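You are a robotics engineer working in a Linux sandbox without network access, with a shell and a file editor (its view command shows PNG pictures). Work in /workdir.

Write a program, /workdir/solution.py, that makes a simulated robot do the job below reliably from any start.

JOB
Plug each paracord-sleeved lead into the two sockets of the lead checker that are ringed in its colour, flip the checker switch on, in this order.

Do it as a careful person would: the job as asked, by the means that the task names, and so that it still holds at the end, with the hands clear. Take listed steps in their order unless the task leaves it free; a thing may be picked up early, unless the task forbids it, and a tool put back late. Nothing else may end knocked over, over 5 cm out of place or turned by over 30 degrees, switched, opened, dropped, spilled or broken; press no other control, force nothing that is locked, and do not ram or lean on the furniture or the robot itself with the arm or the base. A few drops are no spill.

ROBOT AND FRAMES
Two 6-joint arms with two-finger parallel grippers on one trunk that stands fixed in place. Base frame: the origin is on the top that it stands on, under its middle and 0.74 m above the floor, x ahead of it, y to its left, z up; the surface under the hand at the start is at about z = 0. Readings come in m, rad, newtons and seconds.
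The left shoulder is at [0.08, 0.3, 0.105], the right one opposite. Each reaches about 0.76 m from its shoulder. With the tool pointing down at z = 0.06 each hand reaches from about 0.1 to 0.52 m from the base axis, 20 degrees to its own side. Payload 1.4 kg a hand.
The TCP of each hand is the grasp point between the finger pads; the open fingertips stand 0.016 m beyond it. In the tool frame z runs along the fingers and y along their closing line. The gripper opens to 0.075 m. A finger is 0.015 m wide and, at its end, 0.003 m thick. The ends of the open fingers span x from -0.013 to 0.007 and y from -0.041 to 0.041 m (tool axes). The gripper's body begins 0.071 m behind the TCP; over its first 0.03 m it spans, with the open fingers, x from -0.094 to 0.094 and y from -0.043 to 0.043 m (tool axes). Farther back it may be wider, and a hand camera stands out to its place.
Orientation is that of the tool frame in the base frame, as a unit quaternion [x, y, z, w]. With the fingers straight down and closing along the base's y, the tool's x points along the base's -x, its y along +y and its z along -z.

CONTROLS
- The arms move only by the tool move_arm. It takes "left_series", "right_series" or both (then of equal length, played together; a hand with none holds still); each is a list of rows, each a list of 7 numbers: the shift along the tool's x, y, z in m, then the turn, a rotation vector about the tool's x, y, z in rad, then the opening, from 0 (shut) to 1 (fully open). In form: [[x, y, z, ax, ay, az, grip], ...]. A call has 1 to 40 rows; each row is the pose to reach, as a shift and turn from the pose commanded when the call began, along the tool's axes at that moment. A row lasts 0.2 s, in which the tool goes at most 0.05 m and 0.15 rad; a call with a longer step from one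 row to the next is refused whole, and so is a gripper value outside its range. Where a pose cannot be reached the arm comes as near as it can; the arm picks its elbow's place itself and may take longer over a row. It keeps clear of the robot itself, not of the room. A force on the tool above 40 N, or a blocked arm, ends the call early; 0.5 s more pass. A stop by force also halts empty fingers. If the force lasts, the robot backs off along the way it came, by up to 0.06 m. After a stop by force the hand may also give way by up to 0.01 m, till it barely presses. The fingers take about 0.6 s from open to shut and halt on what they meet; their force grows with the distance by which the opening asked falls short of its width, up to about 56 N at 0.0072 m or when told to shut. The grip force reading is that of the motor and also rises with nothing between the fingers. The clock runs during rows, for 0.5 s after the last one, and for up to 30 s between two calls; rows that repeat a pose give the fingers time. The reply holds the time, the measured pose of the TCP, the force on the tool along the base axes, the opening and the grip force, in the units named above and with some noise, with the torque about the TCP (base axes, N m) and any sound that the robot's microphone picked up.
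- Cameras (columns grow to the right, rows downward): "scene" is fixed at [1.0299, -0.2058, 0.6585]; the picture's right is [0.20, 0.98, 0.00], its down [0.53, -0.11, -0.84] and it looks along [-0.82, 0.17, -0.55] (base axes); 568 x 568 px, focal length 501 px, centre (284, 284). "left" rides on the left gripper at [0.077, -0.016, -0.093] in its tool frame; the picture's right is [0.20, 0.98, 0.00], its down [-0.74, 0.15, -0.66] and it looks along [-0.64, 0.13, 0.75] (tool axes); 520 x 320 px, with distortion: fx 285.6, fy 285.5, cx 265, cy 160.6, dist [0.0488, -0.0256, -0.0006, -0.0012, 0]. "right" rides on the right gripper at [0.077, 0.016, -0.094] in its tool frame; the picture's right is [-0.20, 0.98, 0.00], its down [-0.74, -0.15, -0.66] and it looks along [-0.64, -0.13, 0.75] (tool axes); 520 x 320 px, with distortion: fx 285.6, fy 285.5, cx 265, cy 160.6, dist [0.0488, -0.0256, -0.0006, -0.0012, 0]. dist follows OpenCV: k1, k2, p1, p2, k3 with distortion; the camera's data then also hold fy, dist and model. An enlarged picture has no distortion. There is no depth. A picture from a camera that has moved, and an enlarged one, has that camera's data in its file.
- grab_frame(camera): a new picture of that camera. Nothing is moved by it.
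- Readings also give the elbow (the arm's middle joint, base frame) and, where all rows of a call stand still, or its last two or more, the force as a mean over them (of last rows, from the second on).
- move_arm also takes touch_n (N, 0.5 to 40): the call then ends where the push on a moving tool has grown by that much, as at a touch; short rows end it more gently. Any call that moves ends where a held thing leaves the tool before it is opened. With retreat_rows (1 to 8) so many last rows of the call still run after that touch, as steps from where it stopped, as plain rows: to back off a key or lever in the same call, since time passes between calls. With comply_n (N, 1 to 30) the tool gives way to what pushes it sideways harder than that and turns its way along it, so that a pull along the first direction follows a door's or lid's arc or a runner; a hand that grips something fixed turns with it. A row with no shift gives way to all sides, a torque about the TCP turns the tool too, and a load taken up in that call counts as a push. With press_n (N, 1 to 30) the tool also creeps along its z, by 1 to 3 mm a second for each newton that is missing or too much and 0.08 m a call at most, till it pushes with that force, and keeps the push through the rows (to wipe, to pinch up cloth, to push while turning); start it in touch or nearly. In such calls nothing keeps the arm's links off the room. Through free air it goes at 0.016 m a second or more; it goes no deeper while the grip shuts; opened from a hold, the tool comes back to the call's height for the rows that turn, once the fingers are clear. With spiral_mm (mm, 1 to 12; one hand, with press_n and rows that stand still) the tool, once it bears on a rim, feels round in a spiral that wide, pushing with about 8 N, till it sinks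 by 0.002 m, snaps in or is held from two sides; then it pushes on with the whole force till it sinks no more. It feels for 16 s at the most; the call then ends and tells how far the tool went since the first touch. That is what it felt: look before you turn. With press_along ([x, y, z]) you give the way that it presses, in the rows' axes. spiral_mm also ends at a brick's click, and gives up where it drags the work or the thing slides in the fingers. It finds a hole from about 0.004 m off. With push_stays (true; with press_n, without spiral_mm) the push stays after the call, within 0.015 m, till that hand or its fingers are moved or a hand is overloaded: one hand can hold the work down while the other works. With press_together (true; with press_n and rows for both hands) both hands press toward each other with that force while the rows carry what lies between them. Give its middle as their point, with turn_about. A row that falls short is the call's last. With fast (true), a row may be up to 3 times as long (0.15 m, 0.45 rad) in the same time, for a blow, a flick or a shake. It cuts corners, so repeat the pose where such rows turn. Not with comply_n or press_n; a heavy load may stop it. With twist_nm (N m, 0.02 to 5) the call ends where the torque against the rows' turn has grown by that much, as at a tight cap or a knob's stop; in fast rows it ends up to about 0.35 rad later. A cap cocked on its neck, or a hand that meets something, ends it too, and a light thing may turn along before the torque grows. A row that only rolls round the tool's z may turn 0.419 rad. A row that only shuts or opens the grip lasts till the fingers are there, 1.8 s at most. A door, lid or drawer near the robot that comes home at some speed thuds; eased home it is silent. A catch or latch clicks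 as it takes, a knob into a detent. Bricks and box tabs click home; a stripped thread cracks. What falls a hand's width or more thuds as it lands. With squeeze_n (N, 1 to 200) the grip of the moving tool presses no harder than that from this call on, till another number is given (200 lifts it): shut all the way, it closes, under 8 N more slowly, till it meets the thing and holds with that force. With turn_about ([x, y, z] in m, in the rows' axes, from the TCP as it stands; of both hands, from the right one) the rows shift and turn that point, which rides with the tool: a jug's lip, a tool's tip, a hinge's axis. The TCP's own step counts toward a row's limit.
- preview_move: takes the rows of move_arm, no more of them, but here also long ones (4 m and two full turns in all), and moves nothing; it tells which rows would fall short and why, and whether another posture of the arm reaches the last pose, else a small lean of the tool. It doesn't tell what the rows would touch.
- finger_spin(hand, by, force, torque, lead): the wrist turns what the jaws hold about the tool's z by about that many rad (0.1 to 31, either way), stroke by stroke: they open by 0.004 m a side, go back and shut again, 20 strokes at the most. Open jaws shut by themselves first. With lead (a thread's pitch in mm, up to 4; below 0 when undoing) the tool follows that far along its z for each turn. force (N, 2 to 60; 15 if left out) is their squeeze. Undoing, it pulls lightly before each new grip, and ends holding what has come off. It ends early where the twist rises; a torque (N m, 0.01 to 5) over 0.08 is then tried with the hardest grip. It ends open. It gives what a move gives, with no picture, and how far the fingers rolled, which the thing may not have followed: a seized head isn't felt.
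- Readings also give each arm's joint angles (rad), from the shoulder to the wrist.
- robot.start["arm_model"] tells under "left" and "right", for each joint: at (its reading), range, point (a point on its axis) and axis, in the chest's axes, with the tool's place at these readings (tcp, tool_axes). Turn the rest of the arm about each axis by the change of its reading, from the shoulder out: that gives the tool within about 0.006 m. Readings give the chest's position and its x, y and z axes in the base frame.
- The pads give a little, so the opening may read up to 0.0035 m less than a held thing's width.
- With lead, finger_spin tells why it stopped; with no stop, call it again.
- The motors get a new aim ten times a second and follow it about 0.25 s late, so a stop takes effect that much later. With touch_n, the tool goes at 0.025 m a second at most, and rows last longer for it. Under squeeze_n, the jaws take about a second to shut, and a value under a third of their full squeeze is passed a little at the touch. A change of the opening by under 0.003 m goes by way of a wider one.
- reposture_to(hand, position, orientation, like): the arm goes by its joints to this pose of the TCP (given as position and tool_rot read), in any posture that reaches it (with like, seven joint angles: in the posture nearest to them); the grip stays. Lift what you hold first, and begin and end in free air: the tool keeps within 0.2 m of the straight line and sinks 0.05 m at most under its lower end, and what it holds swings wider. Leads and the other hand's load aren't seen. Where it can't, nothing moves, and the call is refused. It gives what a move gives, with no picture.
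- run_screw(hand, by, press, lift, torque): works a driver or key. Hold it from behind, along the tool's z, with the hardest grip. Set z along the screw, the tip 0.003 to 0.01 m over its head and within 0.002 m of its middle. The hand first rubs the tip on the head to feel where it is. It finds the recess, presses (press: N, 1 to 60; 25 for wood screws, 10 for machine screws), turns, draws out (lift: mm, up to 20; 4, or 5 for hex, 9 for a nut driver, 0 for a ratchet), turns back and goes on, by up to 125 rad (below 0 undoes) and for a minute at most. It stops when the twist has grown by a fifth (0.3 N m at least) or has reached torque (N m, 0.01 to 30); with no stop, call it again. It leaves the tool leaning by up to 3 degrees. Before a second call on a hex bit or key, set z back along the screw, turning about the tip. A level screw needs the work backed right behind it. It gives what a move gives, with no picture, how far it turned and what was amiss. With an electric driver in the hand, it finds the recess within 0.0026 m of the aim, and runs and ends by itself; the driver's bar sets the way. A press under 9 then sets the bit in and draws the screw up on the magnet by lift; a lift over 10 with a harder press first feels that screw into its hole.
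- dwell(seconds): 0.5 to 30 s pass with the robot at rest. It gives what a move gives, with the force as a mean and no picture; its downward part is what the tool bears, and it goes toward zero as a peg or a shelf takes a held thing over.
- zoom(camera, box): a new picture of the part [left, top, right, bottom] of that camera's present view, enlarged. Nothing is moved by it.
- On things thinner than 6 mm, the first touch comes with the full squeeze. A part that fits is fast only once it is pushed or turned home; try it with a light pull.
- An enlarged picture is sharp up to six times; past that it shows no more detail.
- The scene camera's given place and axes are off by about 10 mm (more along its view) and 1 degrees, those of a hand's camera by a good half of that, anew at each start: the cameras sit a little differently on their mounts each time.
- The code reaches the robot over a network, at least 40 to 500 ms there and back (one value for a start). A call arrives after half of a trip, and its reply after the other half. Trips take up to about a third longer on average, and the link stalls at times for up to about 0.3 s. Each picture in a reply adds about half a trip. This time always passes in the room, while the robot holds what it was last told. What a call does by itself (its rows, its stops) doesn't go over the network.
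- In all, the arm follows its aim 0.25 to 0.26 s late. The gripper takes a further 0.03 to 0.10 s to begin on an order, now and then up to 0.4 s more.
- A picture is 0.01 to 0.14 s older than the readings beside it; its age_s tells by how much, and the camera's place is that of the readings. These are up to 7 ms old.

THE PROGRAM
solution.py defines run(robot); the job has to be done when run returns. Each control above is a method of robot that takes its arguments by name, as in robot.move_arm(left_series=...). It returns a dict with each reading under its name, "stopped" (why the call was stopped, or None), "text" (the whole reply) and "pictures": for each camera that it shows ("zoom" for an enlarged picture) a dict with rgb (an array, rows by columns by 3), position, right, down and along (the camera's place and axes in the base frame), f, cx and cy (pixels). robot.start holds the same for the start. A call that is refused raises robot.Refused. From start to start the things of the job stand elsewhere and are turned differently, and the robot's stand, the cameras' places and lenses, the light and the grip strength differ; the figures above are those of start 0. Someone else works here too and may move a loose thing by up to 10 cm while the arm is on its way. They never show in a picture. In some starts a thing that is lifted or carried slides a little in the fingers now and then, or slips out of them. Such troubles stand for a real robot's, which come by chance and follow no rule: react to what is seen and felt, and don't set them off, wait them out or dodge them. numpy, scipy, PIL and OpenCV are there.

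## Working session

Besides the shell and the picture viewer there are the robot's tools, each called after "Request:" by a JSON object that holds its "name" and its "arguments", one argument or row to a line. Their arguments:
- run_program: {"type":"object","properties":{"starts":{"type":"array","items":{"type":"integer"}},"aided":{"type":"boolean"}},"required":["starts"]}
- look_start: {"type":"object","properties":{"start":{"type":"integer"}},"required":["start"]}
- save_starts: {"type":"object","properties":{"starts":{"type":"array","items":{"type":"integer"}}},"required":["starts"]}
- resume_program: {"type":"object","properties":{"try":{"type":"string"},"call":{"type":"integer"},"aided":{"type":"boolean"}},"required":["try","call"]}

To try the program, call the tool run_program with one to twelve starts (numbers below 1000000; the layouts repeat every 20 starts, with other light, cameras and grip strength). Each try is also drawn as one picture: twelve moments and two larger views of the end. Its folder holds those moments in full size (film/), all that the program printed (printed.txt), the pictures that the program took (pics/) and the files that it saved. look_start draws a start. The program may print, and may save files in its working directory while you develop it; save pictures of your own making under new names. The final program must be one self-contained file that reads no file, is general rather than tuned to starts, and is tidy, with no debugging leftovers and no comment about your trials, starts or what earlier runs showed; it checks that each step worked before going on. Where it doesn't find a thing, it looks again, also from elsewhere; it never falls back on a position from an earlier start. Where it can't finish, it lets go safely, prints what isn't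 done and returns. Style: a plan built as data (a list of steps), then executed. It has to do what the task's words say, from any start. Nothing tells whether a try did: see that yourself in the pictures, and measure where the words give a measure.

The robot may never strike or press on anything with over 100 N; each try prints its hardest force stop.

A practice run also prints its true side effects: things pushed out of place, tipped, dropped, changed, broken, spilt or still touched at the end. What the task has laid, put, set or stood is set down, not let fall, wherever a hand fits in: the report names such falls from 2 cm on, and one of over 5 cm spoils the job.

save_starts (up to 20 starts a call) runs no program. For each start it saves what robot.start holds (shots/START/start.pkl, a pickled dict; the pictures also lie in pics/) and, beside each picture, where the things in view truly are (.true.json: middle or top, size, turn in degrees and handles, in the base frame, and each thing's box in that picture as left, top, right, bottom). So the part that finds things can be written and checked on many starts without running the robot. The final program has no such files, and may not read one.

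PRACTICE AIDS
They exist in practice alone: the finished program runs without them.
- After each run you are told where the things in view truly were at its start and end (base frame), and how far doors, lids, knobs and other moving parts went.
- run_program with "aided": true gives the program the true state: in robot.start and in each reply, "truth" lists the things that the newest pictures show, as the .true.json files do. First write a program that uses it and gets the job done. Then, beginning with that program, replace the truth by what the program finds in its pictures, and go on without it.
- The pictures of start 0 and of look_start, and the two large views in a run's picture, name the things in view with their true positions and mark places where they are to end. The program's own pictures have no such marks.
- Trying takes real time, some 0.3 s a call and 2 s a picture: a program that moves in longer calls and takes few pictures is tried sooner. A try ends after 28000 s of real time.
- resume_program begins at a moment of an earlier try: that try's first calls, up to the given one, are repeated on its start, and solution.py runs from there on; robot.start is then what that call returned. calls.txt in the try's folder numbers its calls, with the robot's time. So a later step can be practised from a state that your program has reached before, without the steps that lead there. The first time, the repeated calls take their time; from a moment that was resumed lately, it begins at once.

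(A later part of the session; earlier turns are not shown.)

```bash
cd /workdir; cat src/d_job.py
```

```text
# ---------------------------------------------------------------- the bench

CORD_LENGTH = 0.39
CLUTTER_Z = 0.04            # loose leads lie below this
CRUISE_Z = 0.17             # a hand at this height passes over the arches of plugged leads
TABLE = np.stack(np.meshgrid(np.arange(-0.15, 0.45, 0.002), np.arange(-0.65, 0.65, 0.002), 0.004), axis=-1)[:, :, 0]


class Bench:
    """The robot at the checker: what it knows of the scene, and how it gets about in it."""

    def __init__(self, robot):
        self.robot = robot
        self.arms = [Arm(robot, side) for side in SIDES]
        self.scene = Lens.of(robot.start["pictures"]["scene"])
        self.gain = white_balance(robot.start["pictures"]["scene"])
        self.colours, self.kinds = [], {}
        self.occupied, self.seated = set(), set()       # sockets with a plug in them, and with it home
        self.knob = KNOB
        self.tiles = []
        self.random = np.random.default_rng(0)

    def look(self, point=None, radius=None):
        return photograph(self.robot, "scene", self.scene, self.gain, point, radius)

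    def other(self, arm):
        return self.arms[1 - self.arms.index(arm)]

    # -- getting about

    def gaps(self, points, floor):
        """How far points are from a level, the checker, its knob and the plugs in it."""
        gaps = [points[..., 2] - floor, box_gaps(points, CASE_LOW, CASE_HIGH),
                box_gaps(points, self.knob - KNOB_HALF, self.knob + KNOB_HALF) - 0.004]
        gaps += [segment_gaps(points, SOCKETS[i], SOCKETS[i] + 0.036 * EX) - self.kinds[self.colours[i]][0]
                 for i in self.occupied]
        return np.min(gaps, axis=0)

    def clearance(self, arm, q, opening, floor=0.0):
        """The room round an arm in these postures."""
        middles, radii = arm.balls(q, opening)
        return (self.gaps(middles, floor) - radii).min(axis=-1)

    def apart(self, arm, q, other_q):
        """The room between an arm in these postures and the other arm in its one."""
        other = self.other(arm)
        middles, radii = arm.balls(q, arm.opening)
        coarse = (radii > 0.008) | (radii < 0.002)
        gaps = [(length(middles[..., coarse, :] - middle) - radii[coarse]).min(axis=-1) - radius
                for middle, radius in zip(*other.balls(other_q, other.width)) if not 0.002 < radius < 0.008]
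        return np.min(gaps, axis=0)

    def route(self, arm, goal):
        """A clear joint path for the empty hand, or None."""
        here = arm.pose
        detours = [(CRUISE_Z, 0), (CRUISE_Z, 0.2), (0.24, 0), (0.24, 0.3)]
        if not self.occupied or length((goal.p - here.p)[:2]) < 0.05:
            detours = [(0, 0), (0.1, 0), (0.14, 0)] + detours
        for level, back in detours:
            stops = [arm.leaned(pose.shifted(max(level - pose.p[2], 0) * EZ + back * (arm.base - pose.p) * [1, 1, 0]))
                     for pose in (here, goal)]
            try:
                angles = arm.track(stops + [goal] if level else [goal])
            except Setback:
                continue
            rooms = np.array([self.clearance(arm, angles, arm.opening, -1), self.apart(arm, angles, self.other(arm).q),
                              self.clearance(arm, angles, arm.opening, CLUTTER_Z), arm.ease(angles) + 0.051])
            places = arm.pose_of(angles).p
            least = np.minimum(rooms - 0.002, 0.6 * rooms)
            wanted = np.minimum(*(least[:, [end]] + 0.3 * np.maximum(length((places - places[end])[:, :2]) - 0.005, 0)
                                  for end in (0, -1)))
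            if np.all(rooms >= np.minimum(wanted, 0.02 if len(arm.sightings) > 1 else 0.05)):
                return angles
        return None

    def travel(self, arm, goal):
        angles = self.route(arm, goal)
        if angles is None:
            raise Setback(f"the {arm.side} hand has no clear way")
        arm.follow(angles, stride=0.04)

    def rest_pose(self, arm):
        outward = 0.35 * np.sign(arm.kin.base[1])
        return arm.stand(arm.errors) @ Pose(attitude(outward, pitch=-0.45), arm.kin.base + 0.2 * (heading(outward) + EZ))

    def park(self, *arms):
        """Draws arms back to where they hide nothing from the scene camera."""
        for arm in arms:
            if arm.pose.p[2] < CRUISE_Z - 0.03:
                arm.haul(arm.leaned(arm.pose.shifted((CRUISE_Z - arm.pose.p[2]) * EZ)))
            if length(self.rest_pose(arm).p - arm.pose.p) > 0.03:
                self.travel(arm, self.rest_pose(arm))
                arm.anchor()

    # -- finding the checker

    def sight_sockets(self):
        """Scans the table for the sockets; returns a picture of all ten, their rough places and their colours."""
        for x, y in itertools.product((0.25, 0.5), (0, 0.2, -0.2, 0.4, -0.4)):
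            view = self.look(np.array([x, y, SOCKET_Z]), 0.28)
            places = socket_row(view)
            if places is not None:
                view = self.look(places.mean(axis=0), 0.24)
                places = socket_row(view)
            colours = [] if places is None else [ring_colour(view, place) for place in places]
            if sorted(colours) == sorted(2 * COLOURS):
                return view, places, colours
        raise Setback("the checker's ten sockets are not in sight")

    def find_checker(self):
        """Finds the sockets and makes the checker's frame the world frame."""
        for arm in self.arms:
            arm.glide(arm.leaned(arm.pose.shifted((0.2 - arm.pose.p[2]) * EZ)), self.rest_pose(arm))
        view, places, colours = self.sight_sockets()
        along = places[-1] - places[0]
        rough = Pose(rot(math.atan2(-along[0], along[1]) * EZ), places.mean(axis=0) * [1, 1, 0])
        view.pose = rough.inverse() @ self.scene.pose
        if register(view, colours, (0.02, 0.02)) is None:
            raise Setback("the checker does not look as expected")
        lens = self.scene.at(view.pose)
        close = [photograph(self.robot, "scene", lens, self.gain, np.array([-0.035, y, 0.055]), 0.1)
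                 for y in (-0.13, 0, 0.13)]
        marks = [checker_marks(view, colours, 4) for view in close]
        fit = least_squares(lambda x: np.concatenate(
            [soften(m.errors(v.at(lens.pose.nudged(0.01 * x))) / 0.5) for m, v in zip(marks, close)] + [x]),
            np.zeros(6), method="lm")
        pose = lens.pose.nudged(0.01 * fit.x)
        for view in close:
            view.pose = pose
        turn = rot(rotvec(pose.R @ self.scene.pose.R.T) * EZ)
        for arm in self.arms:
            arm.origin = Pose(turn, (pose.p - turn @ self.scene.pose.p) * [1, 1, 0])
        self.scene, self.colours = self.scene.at(pose), colours
        self.kinds = {colour: self.socket_kind(close, colour) for colour in COLOURS}

    def sockets(self, colour):
        return [i for i, ring in enumerate(self.colours) if ring == colour]

    def vacant(self, colour):
        return [socket for socket in self.sockets(colour) if socket not in self.occupied]

    def socket_kind(self, views, colour):
        """Which size of plug a colour's sockets take, by the bright collar round their bores."""
        large, small = (sum(sample(view.value, view.project(socket + radius * circle(32))).mean()
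                            for socket in SOCKETS[self.sockets(colour)] for view in views if view.shows(socket, 30))
                        for radius in (0.0042, 0.0027))
        return LARGE if large > small else SMALL

    # -- finding the leads

    def survey(self):
        """Takes new pictures of the whole table, and sees in them how the switch and the sockets stand."""
        self.park(*self.arms)
        self.tiles = [self.look(self.arms[0].origin([0.37, y, 0]), 0.21) for y in (-0.37, -0.125, 0.125, 0.37)]
        knob = find_knob(self.tile_of(KNOB))
        self.knob = self.knob if knob is None else knob
        for socket, colour in enumerate(self.colours):
            view = self.tile_of(SOCKETS[socket])
            score, gap = plug_in_socket(view, socket, colour, self.kinds[colour])
            if score > 0.85:
                self.occupied.add(socket)
            elif score < 0.62 and bore_shows(view, socket):
                self.occupied.discard(socket)
            if socket not in self.occupied or score > 0.85 and gap > 0.18 * self.kinds[colour][1]:
                self.seated.discard(socket)

    def tile_of(self, point):
        return min(self.tiles, key=lambda view: length(view.project(point) - view.size / 2))

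    def on_table(self, eye, places):
        """Which places, as seen from the eye, are within the arms' range and not a plug in its socket."""
        free = np.min([np.linalg.norm(places - arm.base, axis=1) for arm in self.arms], axis=0) < 0.68
        rays = unit(places - eye)
        for socket, x in itertools.product(self.occupied, (0.005, 0.015, 0.025)):
            free &= np.linalg.norm(np.cross(rays, SOCKETS[socket] + x * EX - eye), axis=1) > 0.009
        return free

    def loose_plugs(self, views, colour):
        """The plugs of a colour that lie on the table, the clearest first."""
        plugs = []
        for view in views:
            def wanted(places):
                new = np.all([np.linalg.norm(places - plug.centre, axis=1) > 0.011
                              for plug in plugs if plug.score > 0.85] + [view.shows(places, 10)], axis=0)
                return new & self.on_table(view.pose.p, places)
            plugs += find_plugs(view, colour, self.kinds[colour], wanted)
        return distinct(plugs)[:len(self.vacant(colour))]

    def find_loose(self, colour):
        """The loose plugs of a colour; the hands' cameras search for them if the scene camera shows none."""
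        plugs = self.loose_plugs(self.tiles, colour)
        for arm in self.arms:
            for swing in (0.7, 0.1, -0.6):
                if not plugs:
                    yaw = -swing * np.sign(arm.base[1])
                    self.travel(arm, arm.leaned(Pose(attitude(yaw, pitch=-0.6), arm.base + 0.36 * heading(yaw) + 0.16 * EZ)))
                    plugs = self.loose_plugs([arm.look()], colour)
            self.park(arm)
        return plugs

    def footprint(self, colour, plugs):
        """Which of the table's cells show a lead: patches of its colour at its plugs or in front of the checker."""
        cells = (self.clutter(self.tiles, TABLE, colour) > 0.5) & ~behind_checker(self.scene.pose.p, TABLE)
        patches = ndimage.label(ndimage.maximum_filter(cells, 13))[0]
        seeds = np.any([length(TABLE - 0.15 * EX) < 0.2] + [length(TABLE - plug.centre) < 0.01 for plug in plugs], axis=0)
        return cells & np.isin(patches, patches[seeds & ndimage.minimum_filter(cells, 2)])

    def loop(self, colour):
        """The corners of the ground that a lead takes up once it is plugged."""
        low, high = SOCKET_Y[self.sockets(colour)]
        depth, middle = 0.04 + math.sqrt(CORD_LENGTH ** 2 - (high - low) ** 2) / 2, (low + high) / 2
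        return np.array([(x, y) for x in (0, 0.6 * depth) for y in (low, high)] + [(depth, middle - 0.04), (depth, middle + 0.04)])

    def under_loop(self, places, colour):
        """1 for places under a plugged lead's loop, fading with the distance from it."""
        corners = self.loop(colour)
        return np.exp(-box_gaps(places[..., :2], corners.min(axis=0), corners.max(axis=0)) / 0.03)

    def awkwardness(self, places):
        """How bad places are for a loose plug: under loops, by the checker, or far from the arms' best range."""
        loops = sum(self.under_loop(places, colour) for colour in COLOURS if not self.vacant(colour))
        strays = np.min([np.abs(length(places - arm.base) - 0.33) for arm in self.arms], axis=0)
        ahead = self.arms[0].origin.inverse()(places)[..., 0]
        return (np.minimum(loops, 1) + np.exp(1 - box_gaps(places, CASE_LOW, CASE_HIGH) / 0.025)
                + 15 * np.maximum(strays - 0.11, 0) + 30 * np.maximum(ahead - 0.5, 0))

    @staticmethod
    def clutter(views, places, colour=None):
        """How much of any lead, or of that of one colour, the pictures show at these places."""
        return np.max([sample(view.mask(colour) if colour else view.leads, view.project(places)) for view in views], axis=0)

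    # -- learning where the hands truly are

    def checker_viewpoints(self, arm):
        """Postures from which the hand's camera has the sockets well in view."""
        side, count = np.sign(arm.base[1]), 150000
        targets = scaled(side * self.random.uniform(-0.06, 0.15, count), EY) + 0.045 * EZ
        eyes = targets + self.random.uniform([0.07, -0.25, 0.04], [0.3, 0.25, 0.25], (count, 3))
        good = (unit(eyes - targets)[:, 0] > 0.4) & (np.abs(length(eyes - targets) - 0.22) < 0.08)
        q = arm.viewpoints(eyes[good], targets[good], self.random)[:1500]
        return q[self.clearance(arm, q, FULL_OPENING, CLUTTER_Z) > (0.04 if len(arm.sightings) > 1 else 0.07)]

    def learn_arm(self, arm):
        """Calibrates an arm by the checker, the plugs and its own fingertips in its camera."""
        arm.opening, visited, views = FULL_OPENING, [], []
        while len(arm.sightings) < 8:
            q = self.checker_viewpoints(arm)
            if len(visited) == 16 or not len(q):
                raise Setback(f"the {arm.side} camera saw too little of the checker")
            novelty = length(q[:, None] - visited).min(axis=1) if visited else 0
            visited.append(q[np.argmax(novelty + 8 * arm.pose_of(q)(arm.camera.p)[:, 0])])
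            self.travel(arm, arm.pose_of(visited[-1]))
            view = arm.look()
            views.append(view)
            marks = register(view, self.colours, (0.025, 0.05) if len(arm.sightings) < 4 else (0.008, 0.02))
            if marks is not None and len(find_rings(view)) > 1:
                arm.remember(view, marks, 0.8)
                arm.calibrate()
        plugs = [plug for colour in COLOURS for plug in self.loose_plugs(self.tiles, colour) if plug.score > 0.8]
        inward = -np.sign(arm.base[1])
        for reach, swing, turn in ((0.4, 0.55, -0.6), (0.3, 0.1, 0.9), (0.24, -0.2, -0.5), (0.22, 0.1, 0.1)):
            place = arm.base + reach * heading(inward * swing) + 0.125 * EZ
            self.travel(arm, arm.leaned(Pose(attitude(yaw=inward * (swing + turn)), place)))
            views.append(arm.look())
            self.sight_plugs(arm, views[-1], plugs)
        lens, points = views[0].at(arm.camera), finger_corners(arm.width)
        pixels = find_finger_corners(views, lens, points)
        if pixels is None:
            raise Setback(f"the {arm.side} fingertips were not found")
        arm.corners = (lens, points, pixels)
        arm.calibrate()

    def sight_plugs(self, arm, view, plugs):
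        """Takes plugs whose places the scene camera gave as landmarks for the hand's camera."""
        for plug in plugs:
            if view.shows(plug.centre, 30) and view.depth(plug.centre) < 0.35:
                seen = fit_plug(view, plug, [0.004, 0.004, 0.0001, 0.05, 0.01], (0.005, 0.003, 0.0015))
                if seen.score > 0.7:
                    marks = Marks(np.array([plug.centre] * 2), view.project([seen.centre] * 2), np.eye(2))
                    arm.remember(view, marks, 0.0008 * view.f / view.depth(plug.centre))
```

```bash
cd /workdir; sed -n 1,260p src/e_handle.py
```

```text
# ---------------------------------------------------------------- the job

CARRY_Z = 0.09              # height of a carried plug
LANE_X = 0.1                # its distance from the front plate
STANDOFF = 0.007            # gap between pin and plate from which a try at the socket starts
ENTERED = 0.0055            # a pin that reads this far past the plate is in the bore
ACROSS = EY + EZ            # keeps of a vector what lies across the sockets' axis
USUAL_HOLD = np.array([0.002, 0, 0.011])    # the middle of a held plug in the tool frame
TABLE_GAP = 0.0008          # between the fingertips and the table
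GRASP_GAP, RELEASE_GAP = 0.011, 0.007       # opening beyond the barrel's width
WIDE = 0.05                 # opening on the way to and from a plug
PROBE_FORCE, SEATING_FORCE, MOST_FORCE = 3.5, 13, 22


def holding(held, plug, rolls=0.0):
    """Tool poses, rolled about the pin, that put a plug held so at the place of another."""
    level = rot(math.asin(held.axis[2]) * EY) @ rot(-held.yaw * EZ)
    R = attitude(plug.yaw - math.pi, pitch=math.asin(plug.axis[2])) @ rot(scaled(rolls, -EX)) @ level
    return Pose(R, plug.centre - R @ held.centre)


def at_socket(held, socket, gap, rolls):
    """Tool poses with the held plug in line with a socket, its pin ending this far in front of it."""
    return holding(held, held.placed(SOCKETS[socket] + (gap + held.pin + BARREL_HALF) * EX, -EX), rolls)


def grasp_pose(plug, turn, roll, pitch, back):
    """The tool pose for a grasp, and how far the fingers then reach past the plug's axis."""
    R = attitude(plug.yaw - math.pi + turn, roll, pitch)
    spot = plug.centre - scaled(back, plug.axis)
    sag = FINGER_HALF * np.abs(R[..., 2, 0]) + (plug.radius + GRASP_GAP / 2 + 0.003) * np.abs(R[..., 2, 1])
    bite = np.minimum((spot[..., 2] - TABLE_GAP - sag) / np.abs(R[..., 2, 2]), plug.radius - TABLE_GAP)
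    return Pose(R, spot - scaled(FINGER_END - bite, R[..., 2])), bite


def likeliest_offset(misses):
    """Where, across the socket's axis, to try next after the pin met the plate at these places."""
    ys, zs = grid(*[np.linspace(-0.006, 0.006, 25)] * 2)
    offsets = scaled(ys, EY) + scaled(zs, EZ)

    def enters(places):
        return 0.9 / (1 + (length((offsets - places)[..., 1:]) / 0.0019) ** 6)

    belief = (1 + (length(offsets) / 0.002) ** 2) ** -2.5 * np.prod([1 - enters(miss) for miss in misses], axis=0)
    return offsets[np.argmax(enters(offsets[:, None]) @ belief)]


class Job(Bench):
    """The steps that handle plugs and the switch."""

    def __init__(self, robot):
        super().__init__(robot)
        self.tried = []         # arm and place of each try at the present plug
        self.drags = 0          # how often its cord was dragged

    # -- choosing a grasp

    def insertion_roll(self, arm, held, socket):
        """The least roll with which a plug held so can be pushed into the socket, or None."""
        rolls = np.radians(sorted(np.arange(-48, 49, 3), key=abs))
        good = np.ones(len(rolls), bool)
        for gap in (STANDOFF + 0.003, -held.pin):
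            poses = at_socket(held, socket, gap, rolls)
            q = arm.angles_for(poses)
            good &= (arm.ease(q) > 0.04) & (self.clearance(arm, q, 2 * held.radius + RELEASE_GAP) > 0.002)
        return next((rolls[i] for i in np.flatnonzero(good)
                     if arm.kin.margin(arm.braced(poses[i], -SEATING_FORCE * EX)) > 0.01), None)

    def grasps(self, arm, plug, views):
        """The grasps (turn, roll, pitch, back) that the arm can take of a lying plug, with their costs."""
        grasps = np.array(grid([0, math.pi], np.radians(np.arange(-20, 21, 4)), np.radians(np.arange(-40, 41, 4)),
                               [-0.003, 0.002, 0.005, 0.008]))
        poses, bite = grasp_pose(plug, *grasps)
        q = arm.angles_for(poses)
        good = np.flatnonzero((bite > 0.002) & (arm.ease(q) > 0.04))
        if len(good):
            good = good[self.clearance(arm, q[good], 2 * plug.radius + GRASP_GAP, -1) > 0.004]
        hidden = behind_checker(poses(arm.camera.p) + 0.01 * EZ, plug.centre + BARREL_HALF * plug.axis)
        costs = (2 * np.abs(grasps[1]) + np.abs(grasps[2]) + 30 * np.abs(grasps[3] - 0.002) + 2 * hidden
                 + 300 * np.maximum(0.004 - bite, 0))
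        along, across = grid(np.linspace(-0.009, 0.009, 7), np.outer([-1, 1], plug.radius + np.array([0.003, 0.006, 0.009])))
        for back in set(grasps[3]):
            landing = plug.centre + scaled(along - back, plug.axis) + scaled(across, np.cross(EZ, plug.axis))
            costs[grasps[3] == back] += 3 * self.clutter(views, landing * [1, 1, 0] + 0.003 * EZ).mean()
        return sorted(((costs[i], tuple(grasps[:, i])) for i in good))

    def direct_grasp(self, arm, plug, socket, grasps):
        """Cost and grasp for the best of the grasps with which the plug can go straight into the socket."""
        rolls, best = {}, (math.inf, None)
        for cost, grasp in grasps:
            if grasp[0] == 0 and cost < best[0] and abs(grasp[2] - math.asin(plug.axis[2])) < 0.37:
                if grasp[2:] not in rolls:
                    too_far_forward = grasp_pose(plug, *grasp)[0].shifted(0.0025 * plug.axis)
                    rolls[grasp[2:]] = self.insertion_roll(arm, plug.moved(too_far_forward.inverse()), socket)
                if rolls[grasp[2:]] is not None:
                    best = min(best, (cost + rolls[grasp[2:]] ** 2, grasp))
        return best

    def best_grasp(self, arm, plug, socket, grasps):
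        """Cost and grasp for taking the plug to the socket or, failing that, for moving it."""
        cost, grasp = self.direct_grasp(arm, plug, socket, grasps)
        return (grasps[0][0] + 3, grasps[0][1]) if grasps and grasp is None else (cost, grasp)

    def next_lead(self):
        """The lead to work on: one that is begun, else the first of the order in which leads disturb each other least."""
        begun = [colour for colour in self.unplugged() if len(self.vacant(colour)) < 2]
        if begun:
            return begun[0]
        plugs = {colour: self.loose_plugs(self.tiles, colour) for colour in self.unplugged()}
        cells = {colour: self.footprint(colour, plugs[colour]) for colour in plugs}

        @functools.cache
        def pieces(lead, other):
            """How many pieces of a lead touch another: one if it lies on top, more if it is crossed."""
            labels = ndimage.label(cells[lead], np.ones((3, 3)))[0]
            return len(set(labels[ndimage.maximum_filter(cells[other], 7)]) - {0})

        def tangled(lead):
            return any(pieces(lead, other) + pieces(other, lead) > 2 for other in plugs if other != lead)

        @functools.cache
        def harm(first, later):
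            swept = cv2.convexHull(np.vstack([TABLE[cells[first]][:, :2], self.loop(first)]).astype(np.float32))
            inside = [math.exp(min(cv2.pointPolygonTest(swept, tuple(place[:2]), True), 0) / 0.02)
                      for place in TABLE[cells[later]][::5]]
            wider = np.ptp(self.loop(first)[:, 1]) - np.ptp(self.loop(later)[:, 1])
            return (sum(inside) / max(len(inside), 1) + 2 * max(wider, 0) + 0.4 * max(pieces(first, later) - 1, 0)
                    + 0.3 * (tangled(later) and not tangled(first)))

        return min(itertools.permutations(plugs), key=lambda order: sum(harm(*pair) for pair in itertools.combinations(order, 2))
                   - 0.3 * sum(min(plug.score, 0.8) for plug in plugs[order[0]]))[0]

    def choose(self, plugs):
        """The arm, plug, grasp and socket to go on with, such that the lead's other end stays in the open; or None."""
        options = []
        for plug, arm in itertools.product(plugs, self.arms):
            places = [place for who, place in self.tried if who is arm]
            tries = sum(length(place - plug.centre) < 0.02 for place in places)
            grasps = self.grasps(arm, plug, self.tiles) if tries < 2 else []
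            for socket in self.vacant(plug.colour) if grasps else []:
                cost, grasp = self.best_grasp(arm, plug, socket, grasps)
                for other in (other.centre for other in plugs if other is not plug):
                    crosses = np.cross(plug.axis, other - plug.centre)[2] * SOCKET_Y[socket] < 0
                    drag = max(length(SOCKETS[socket] + LANE_X * EX - other) - 0.25, 0)
                    cost += 0.8 * crosses + 30 * drag + 2.2 * (length(other - LANE_X * EX) < length(plug.centre - LANE_X * EX))
                options.append((cost + 2 * tries + len(places) + 10 * max(0.7 - plug.score, 0), (arm, plug, grasp, socket)))
        return min(options, key=lambda option: option[0], default=(0, None))[1]

    # -- picking a plug up

    def spot_plug(self, arm, plug, radius):
        """The plug as the hand's camera sees it now, and the picture; it may have been moved."""
        for view_radius, stray in ((radius, 0.025), (None, 0.13)):
            view = arm.look(*((plug.centre, view_radius) if view_radius else ()))
            found = find_plugs(view, plug.colour, plug.kind,
                               lambda places: (length(places - plug.centre) < stray) & self.on_table(view.pose.p, places))
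            if found:
                seen = max(found, key=lambda seen: seen.score - 8 * length(seen.centre - plug.centre))
                return settled_plug(view, seen), view
        raise Setback(f"the {plug.colour} plug is not to be seen where it was")

    def hover(self, arm, pose, height):
        self.travel(arm, arm.leaned(pose.shifted(height * unit(EZ - pose.R[:, 2]))))

    def approach(self, arm, plug, grasp, socket):
        """Brings the open fingers to just over a plug, following it by sight; returns plug and grasp."""
        close = False
        for _ in range(7):
            arm.opening = 2 * plug.radius + GRASP_GAP if close else WIDE
            pose = grasp_pose(plug, *grasp)[0]
            self.hover(arm, pose, 0.017 if close else 0.055)
            seen, view = self.spot_plug(arm, plug, 0.034 if close else 0.05)
            if self.drags < 2 and covered(view, seen):
                self.tried += [(either, seen.centre) for either in 2 * self.arms]
                raise Setback(f"another lead hangs over the {plug.colour} plug")
            stayed = length(seen.centre - plug.centre) < (0.005 if close else 0.02) and seen.axis @ plug.axis > 0.98
            plug, grasp = seen, self.best_grasp(arm, seen, socket, self.grasps(arm, seen, [view]))[1]
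            if grasp is None:
                break
            if close and stayed and length(rotvec(grasp_pose(plug, *grasp)[0].R @ pose.R.T)) < 0.3:
                return plug, grasp
            close = stayed
        raise Setback(f"the {arm.side} hand cannot get over the {plug.colour} plug")

    def close_on(self, arm, pose):
        """Lowers the open fingers to a pose and shuts them; returns the pose that they got to."""
        arm.glide(arm.leaned(pose.shifted(-0.013 * pose.R[:, 2]), 0.02), arm.leaned(pose, 0.02), stride=0.005)
        reached = arm.pose
        if reached.p[2] > pose.p[2] + 0.005:
            raise Setback(f"the {arm.side} fingers came down on something")
        arm.set_opening(0)
        return reached

    def pick(self, arm, plug, grasp):
        """Takes hold of the plug under the hand and lifts it."""
        pose = grasp_pose(plug, *grasp)[0]
        held = plug.moved(self.close_on(arm, pose).inverse())
        arm.held = held.placed(held.centre * [1, 0, 1], held.axis * [1, 0, 1])
        arm.check_grip()
        arm.glide(arm.leaned(pose.shifted(0.012 * EZ)), stride=0.005)
        self.check_hold(arm)
        if length(arm.force) > SNAG_FORCE or not arm.holds_cleanly():
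            arm.glide(arm.leaned(pose, 0.02), stride=0.005)
            self.let_go(arm)
            raise Setback(f"the fingers took more than the {plug.colour} plug, or took it askew")

    def check_hold(self, arm):
        """Measures where the plug is between the fingers now."""
        arm.check_grip()
        view = arm.look_at_fingers(arm.held.centre + 0.3 * arm.held.pin * arm.held.axis, 0.03)
        arm.held = plug_in_hand(view, arm.held, arm.width)

    def carry(self, arm, goal):
        """Carries the held plug, clear of the checker's front, to above where the tool pose would put it."""
        def raised(pose):
            centre = pose(arm.held.centre)
            return arm.leaned(pose.shifted([max(LANE_X - centre[0], 0), 0, max(CARRY_Z - centre[2], 0)]))

        here, out = arm.pose, raised(arm.pose)
        under = self.gaps(here(arm.held.tip) * [1, 1, 0] + SOCKET_Z * EZ, -1) < 0.02
        corner = arm.leaned(here.shifted((out.p - here.p) * ([0.5, 0, 0] if under else [0.1, 0, 1])))
        arm.haul(corner, out, raised(goal))

    def laying_pose(self, arm):
        """The tool pose that lays the held plug on a free spot from which a hand can take it to its socket."""
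        held = arm.held
        here = held.moved(arm.pose)
        anchors = [SOCKETS[i] for i in self.sockets(held.colour) if i in self.occupied]
        xs, ys, swings = grid(np.arange(0.06, 0.29, 0.02), np.arange(-0.34, 0.35, 0.02), np.radians(np.arange(-120, 121, 20)))
        centres, axes = np.stack([xs, ys, np.full(len(xs), held.radius + 0.001)], axis=1), heading(math.pi + swings)
        along, across, up = grid(np.linspace(-0.025, 0.025, 7), np.linspace(-0.02, 0.02, 7), [-0.004, 0.015])
        ground = centres[:, None] + scaled(along, axes[:, None]) + scaled(across, np.cross(EZ, axes)[:, None]) + scaled(up, EZ)
        clutter = sum(self.clutter(self.tiles, ground, colour).mean(axis=1) for colour in COLOURS if colour != held.colour)
        takers = [taker for taker in self.arms for socket in self.vacant(held.colour)
                  if self.insertion_roll(taker, held.placed(USUAL_HOLD, EX), socket) is not None]
        grasps = [Pose(attitude(swings + spring), centres + USUAL_HOLD[2] * EZ) for spring in (-0.7, 0, 0.7)]
        handy = sum(np.any([taker.ease(taker.angles_for(grasp, rounds=1)) > 0.1 for taker in set(takers)], axis=0) for grasp in grasps)
        costs = (15 * clutter + 2 * self.awkwardness(centres) - 2 * handy + 0.3 * swings ** 2 + 0.3 * length(axes - here.axis)
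                 + 2 * length(centres - here.centre) + 0.2 * self.random.random(len(xs))
                 + sum(30 * np.maximum(length(centres - anchor) - 0.3, 0) for anchor in anchors))
        level = rot(scaled(swings, EZ)) @ holding(held, held.placed(here.centre, -EX)).R
        poses = arm.leaned(Pose(level, centres - rotated(level, held.centre)), 0.06)
        q, leans = arm.angles_for(poses, rounds=1), length((poses.R - level)[..., 2])
        costs += np.where((leans < 0.3) & (arm.ease(q) > 0.04) & (self.clearance(arm, q, 0.03, -1) > 0.015), 3 * leans, math.inf)
        if costs.min() == math.inf:
            raise Setback(f"there is no place to lay the {held.colour} plug")
        pose, q = poses[costs.argmin()], q[costs.argmin()]
        room = min(self.clearance(arm, q, arm.width) - TABLE_GAP, *(pose([held.tip, held.tail])[:, 2] - held.radius))
        return pose.shifted(-min(room, 0) * EZ)

    def put_down(self, arm):
        pose = self.laying_pose(arm)
        self.carry(arm, pose)
        arm.glide(pose, stride=0.008)
        self.let_go(arm)

    def let_go(self, arm):
        """Opens the fingers a little, draws them up off whatever is between them, and opens them wider."""
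```

```bash
cd /workdir; sed -n 261,480p src/e_handle.py; cat src/f_plan.py
```

```text
        arm.held = None
        arm.set_opening(max(arm.width + 0.0015 + RELEASE_GAP, arm.opening, 0.016))
        pose = arm.pose
        arm.glide(arm.leaned(pose.shifted(0.003 * EX - 0.03 * pose.R[:, 2])), stride=0.008)
        if self.clearance(arm, arm.q, WIDE) > 0.002:
            arm.set_opening(WIDE)

    def free_hands(self):
        """Sets down whatever a hand holds, where it is if need be, and lets go."""
        for arm in self.arms:
            if arm.held is not None and box_gaps(arm.pose(arm.held.tip), CASE_LOW, CASE_HIGH - 0.004 * EX) > 0:
                try:
                    arm.check_grip()
                    self.put_down(arm)
                except Setback:
                    with contextlib.suppress(Setback):
                        room = self.clearance(arm, arm.q, arm.width) - 0.004
                        arm.haul(arm.leaned(arm.pose.shifted(-max(room, 0) * (arm.held is not None) * EZ)))
            if arm.opening == 0:
                self.let_go(arm)

    # -- drawing a plug into the open by its cord

    def choose_drag(self, colour, plugs):
        """The arm, a free stretch of the cord, and the shift of it that brings the plug to a better place."""
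        cords = distinct([cord for view in self.tiles for cord in find_cord(view, colour)])
        anchors = [SOCKETS[i] + 0.04 * EX for i in self.sockets(colour) if i in self.occupied]
        sizes, angles = grid([0.06, 0.09, 0.12, 0.15], np.radians(np.arange(0, 360, 20)))
        shifts, options = scaled(sizes, heading(angles)), []
        for cord, arm, way in itertools.product(cords, self.arms, (1, -1)):
            cord = cord.placed(cord.centre, way * cord.axis)
            end = min((plug.centre for plug in plugs), key=lambda end: length(end - cord.centre), default=cord.centre)
            rest, goals = length(end - cord.centre), cord.centre + shifts
            ends = goals - scaled(np.minimum(rest, length(goals - end)), unit(goals - end))
            poses = grasp_pose(cord, 0, 0, 0, 0)[0].shifted(np.vstack([np.zeros(3), shifts / 2, shifts]))
            q = arm.angles_for(poses, rounds=1)
            if arm.ease(q[0]) < 0.06:
                continue
            bad = (arm.ease(q) < 0.04) | (self.clearance(arm, q, 0.024, -1) < 0.02)
            costs = (self.awkwardness(ends) + 0.5 * self.awkwardness(goals) + 0.5 * self.awkwardness(cord.centre) - cord.score
                     + 10 * rest + 30 * np.maximum(0.06 - length(ends - end), 0) + 0.2 * self.random.random(len(goals)))
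            for anchor in anchors:
                bad[-len(goals):] |= length(goals - anchor) > min(length(cord.centre - anchor) + 0.07, CORD_LENGTH - 0.04 - rest)
            good = np.flatnonzero(~(bad[0] | bad[1:].reshape(2, -1).any(axis=0)))
            options += [(costs[i], (arm, cord, shifts[i])) for i in good]
        if not options:
            raise Setback(f"neither a {colour} plug nor its cord lies where a hand can take it")
        return min(options, key=lambda option: option[0])[1]

    def drag(self, arm, cord, shift):
        arm.opening = WIDE
        self.hover(arm, grasp_pose(cord, 0, 0, 0, 0)[0], 0.055)
        seen = min(find_cord(arm.look(cord.centre, 0.08), cord.colour), default=None,
                   key=lambda seen: length(seen.centre - cord.centre) - 0.05 * (seen.score + abs(seen.axis @ cord.axis)))
        if seen is None or length(seen.centre - cord.centre) > 0.06:
            raise Setback(f"the {cord.colour} cord is not to be seen where it was")
        pose = grasp_pose(seen, math.pi * (seen.axis @ cord.axis < 0), 0, 0, 0)[0]
        arm.opening = 0.024
        self.hover(arm, pose, 0.045)
        self.close_on(arm, pose)
        if not 0.0005 < arm.width < 0.0072:
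            raise Setback(f"the fingers did not close on the {cord.colour} cord alone")
        arm.haul(*(arm.leaned(pose.shifted(share * shift + 0.008 * EZ)) for share in (0, 1, 0.85)))
        arm.opening = 0.024
        self.let_go(arm)

    # -- plugging it in

    def feel(self, arm, socket):
        """The force with which the hand pushes toward the plate, and the pin's end relative to the socket."""
        force, pose = arm.pressing(-EX)
        return force, pose(arm.held.tip) - SOCKETS[socket]

    def slide(self, arm, socket, at, way, done):
        """Works the plug in (way 1) or out (-1) with rising force until done(); tells whether it got there."""
        force, tip = self.feel(arm, socket)
        depths = [tip[0]]
        while not done() and way * force < MOST_FORCE and (len(depths) < 10 or way * (depths[-10] - depths[-1]) > 0.003):
            arm.press(at(depths[-1] - way * 0.004), -force * EX)
            force, tip = self.feel(arm, socket)
            depths.append(tip[0])
            force += way * (1.2 if way * (depths[-2] - depths[-1]) < 0.002 else -0.3)
        reached = done()
        arm.press(at(depths[-1]), 0 * EX)
        return reached

    def seat(self, arm, socket, at):
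        """Pushes the plug in till it snaps and tries it with a light pull; draws it out again if it is not fast."""
        if self.slide(arm, socket, at, 1, lambda: "snap" in arm.sounds):
            depth = self.feel(arm, socket)[1][0]
            arm.press(at(depth), PROBE_FORCE * EX)
            fast = self.feel(arm, socket)[1][0] < depth + 0.005 and "pop" not in arm.sounds
            arm.press(at(depth), 0 * EX)
            if fast:
                self.occupied.add(socket)
                self.seated.add(socket)
                self.tried, self.drags = [], 0
                self.let_go(arm)
                return
        if self.slide(arm, socket, at, -1, lambda: self.feel(arm, socket)[1][0] > 0):
            self.occupied.discard(socket)
            arm.glide(at(STANDOFF), stride=0.005)
        raise Setback(f"the {arm.held.colour} plug did not snap home")

    def insert(self, arm, socket, roll):
        """Feels for the socket's bore and seats the plug in it."""
        held, misses, offset = arm.held, [], np.zeros(3)

        def at(gap):
            return at_socket(held, socket, gap, roll).shifted(offset)

        arm.haul(*(arm.leaned(at(STANDOFF).shifted(up * EZ), 0.02) for up in (CARRY_Z - SOCKET_Z, 0)))
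        arm.glide(arm.leaned(at(STANDOFF + 0.008), 0.02), at(STANDOFF), stride=0.004)
        stray = (arm.pose(held.tip) - SOCKETS[socket]) * ACROSS      # by the joints' friction and the cord's pull
        arm.sounds.clear()
        while len(misses) < 10:
            arm.check_grip()
            wanted = likeliest_offset(misses)
            offset = wanted - np.clip(stray, -0.008, 0.008)
            arm.press(at(-0.007), -PROBE_FORCE * EX, through=[at(STANDOFF), at(0)])
            touch = tip = self.feel(arm, socket)[1]
            if -ENTERED < tip[0] < -0.002:
                arm.press(at(-0.012), -PROBE_FORCE * EX)
                tip = self.feel(arm, socket)[1]
            if tip[0] < -ENTERED or misses and tip[0] < misses[0][0] - ENTERED:
                offset = tip * ACROSS
                return self.seat(arm, socket, at)
            misses.append(touch)
            stray += 0.7 * (touch - wanted) * ACROSS
            arm.glide(at(tip[0]), at(STANDOFF), stride=0.005)
        raise Setback(f"the {held.colour} plug did not find its socket")

    def deliver(self, arm, socket):
        """Takes the held plug to the socket and plugs it in."""
        def roll():
            angle = self.insertion_roll(arm, arm.held, socket)
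            if angle is None or not arm.holds_cleanly():
                raise Setback(f"the {arm.held.colour} plug needs another grip")
            return angle

        self.carry(arm, at_socket(arm.held, socket, STANDOFF, roll()))
        self.check_hold(arm)
        self.insert(arm, socket, roll())

    def press_home(self, socket):
        """Takes hold of a plug that sits loosely in its socket, and seats it."""
        colour = self.colours[socket]
        held = Plug(colour, self.kinds[colour], USUAL_HOLD, EX, 1.0)
        gap = max(plug_in_socket(self.look(SOCKETS[socket] + 0.03 * EX, 0.06), socket, colour, held.kind)[1], 0)
        rolls = [(self.insertion_roll(arm, held, socket), arm) for arm in self.arms]
        roll, arm = min((pair for pair in rolls if pair[0] is not None), key=lambda pair: abs(pair[0]), default=(0, None))
        if arm is None:
            raise Setback(f"no hand gets at the loose {colour} plug")

        def at(gap):
            return at_socket(held, socket, gap, roll)

        arm.opening = 2 * held.radius + RELEASE_GAP
        self.hover(arm, at(gap - held.pin), 0.035)
        self.close_on(arm, at(gap - held.pin))
        arm.held = held
        arm.check_grip()
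        arm.sounds.clear()
        self.seat(arm, socket, at)

    def unplugged(self):
        return [colour for colour in COLOURS if len(self.seated.intersection(self.sockets(colour))) < 2]

    def plug_an_end(self):
        """Plugs the next end of a lead, or brings it to where that can be done."""
        colour = self.next_lead()
        loose = (self.occupied - self.seated).intersection(self.sockets(colour))
        if loose:
            return self.press_home(min(loose))
        plugs = self.find_loose(colour)
        choice = self.choose(plugs)
        if choice is None:
            self.tried, self.drags = [], self.drags + 1
            return self.drag(*self.choose_drag(colour, plugs))
        arm, plug, grasp, socket = choice
        self.tried.append((arm, plug.centre))
        self.pick(arm, *self.approach(arm, plug, grasp, socket))
        return self.deliver(arm, socket)

    # -- the switch

    def switched_on(self):
        return self.knob[1] > KNOB[1] + 0.8 * KNOB_TRAVEL

    def push_switch(self):
        """Straddles the knob and pushes it to ON with the inside of a finger."""
        opening = 0.036
        start = Pose(attitude(), self.knob + (FINGER_END - 0.004) * EZ)
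        touch = start.shifted((opening / 2 - KNOB_HALF[1]) * EY)
        end = touch.shifted((KNOB[1] + KNOB_TRAVEL - self.knob[1]) * EY)
        arm = max(self.arms, key=lambda arm: min(arm.ease(arm.angles_for(pose)) for pose in (start, end)))
        start, touch, end = (arm.leaned(pose, 0.08) for pose in (start, touch, end))
        arm.opening = opening
        self.hover(arm, start, 0.03)
        arm.glide(start, touch, stride=0.005)
        for force in (3, 6, 10, 15):
            arm.press(end, force * EY)
            if arm.pressing(EY)[1].p[1] > end.p[1] - 0.004:
                break
        arm.glide(end.shifted(-0.007 * EY), arm.leaned(end.shifted(0.035 * EZ - 0.007 * EY)), stride=0.006)

    def take_stock(self):
        """Empties the hands, draws them back, and looks how things stand."""
        self.free_hands()
        if self.colours:
            self.survey()


# ---------------------------------------------------------------- the plan

Step = collections.namedtuple("Step", "name action done tries")


def make_plan(job):
    def plugged(count):
        return lambda: len(COLOURS) - len(job.unplugged()) >= count

    def calibration(arm):
        return Step(f"calibrate the {arm.side} arm", lambda: job.learn_arm(arm), lambda: arm.corners is not None, 3)

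    return [Step("find the checker", job.find_checker, lambda: bool(job.tiles), 4),
            *map(calibration, job.arms),
            *(Step(f"plug lead {count} of {len(COLOURS)}", job.plug_an_end, plugged(count), 24)
              for count in range(1, len(COLOURS) + 1)),
            Step("switch the checker on", job.push_switch, job.switched_on, 4)]


def attempt(action, tries):
    """Runs an action till it gets through; returns None then, else what went wrong last."""
    for _ in range(tries):
        try:
            action()
            return None
        except Setback as setback:
            trouble = str(setback)
    return trouble


def execute(step, job):
    """Tries a step till its check passes; returns None then, else what went wrong last."""
    trouble = "its check failed"
    for _ in range(step.tries):
        if step.done():
            break
        trouble = attempt(step.action, 1) or trouble
        trouble = attempt(job.take_stock, 3) or trouble
    return None if step.done() else trouble


def run(robot):
    job = Job(robot)
    plan = make_plan(job)
    for index, step in enumerate(plan):
        trouble = execute(step, job)
        if trouble:
            print(f"Could not {step.name}: {trouble}.")
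            print("Not done:", "; ".join(step.name for step in plan[index:]) + ".")
            print("Leads not plugged:", ", ".join(job.unplugged()) or "none")
            return
    print("All leads are plugged and the checker is on.")
```

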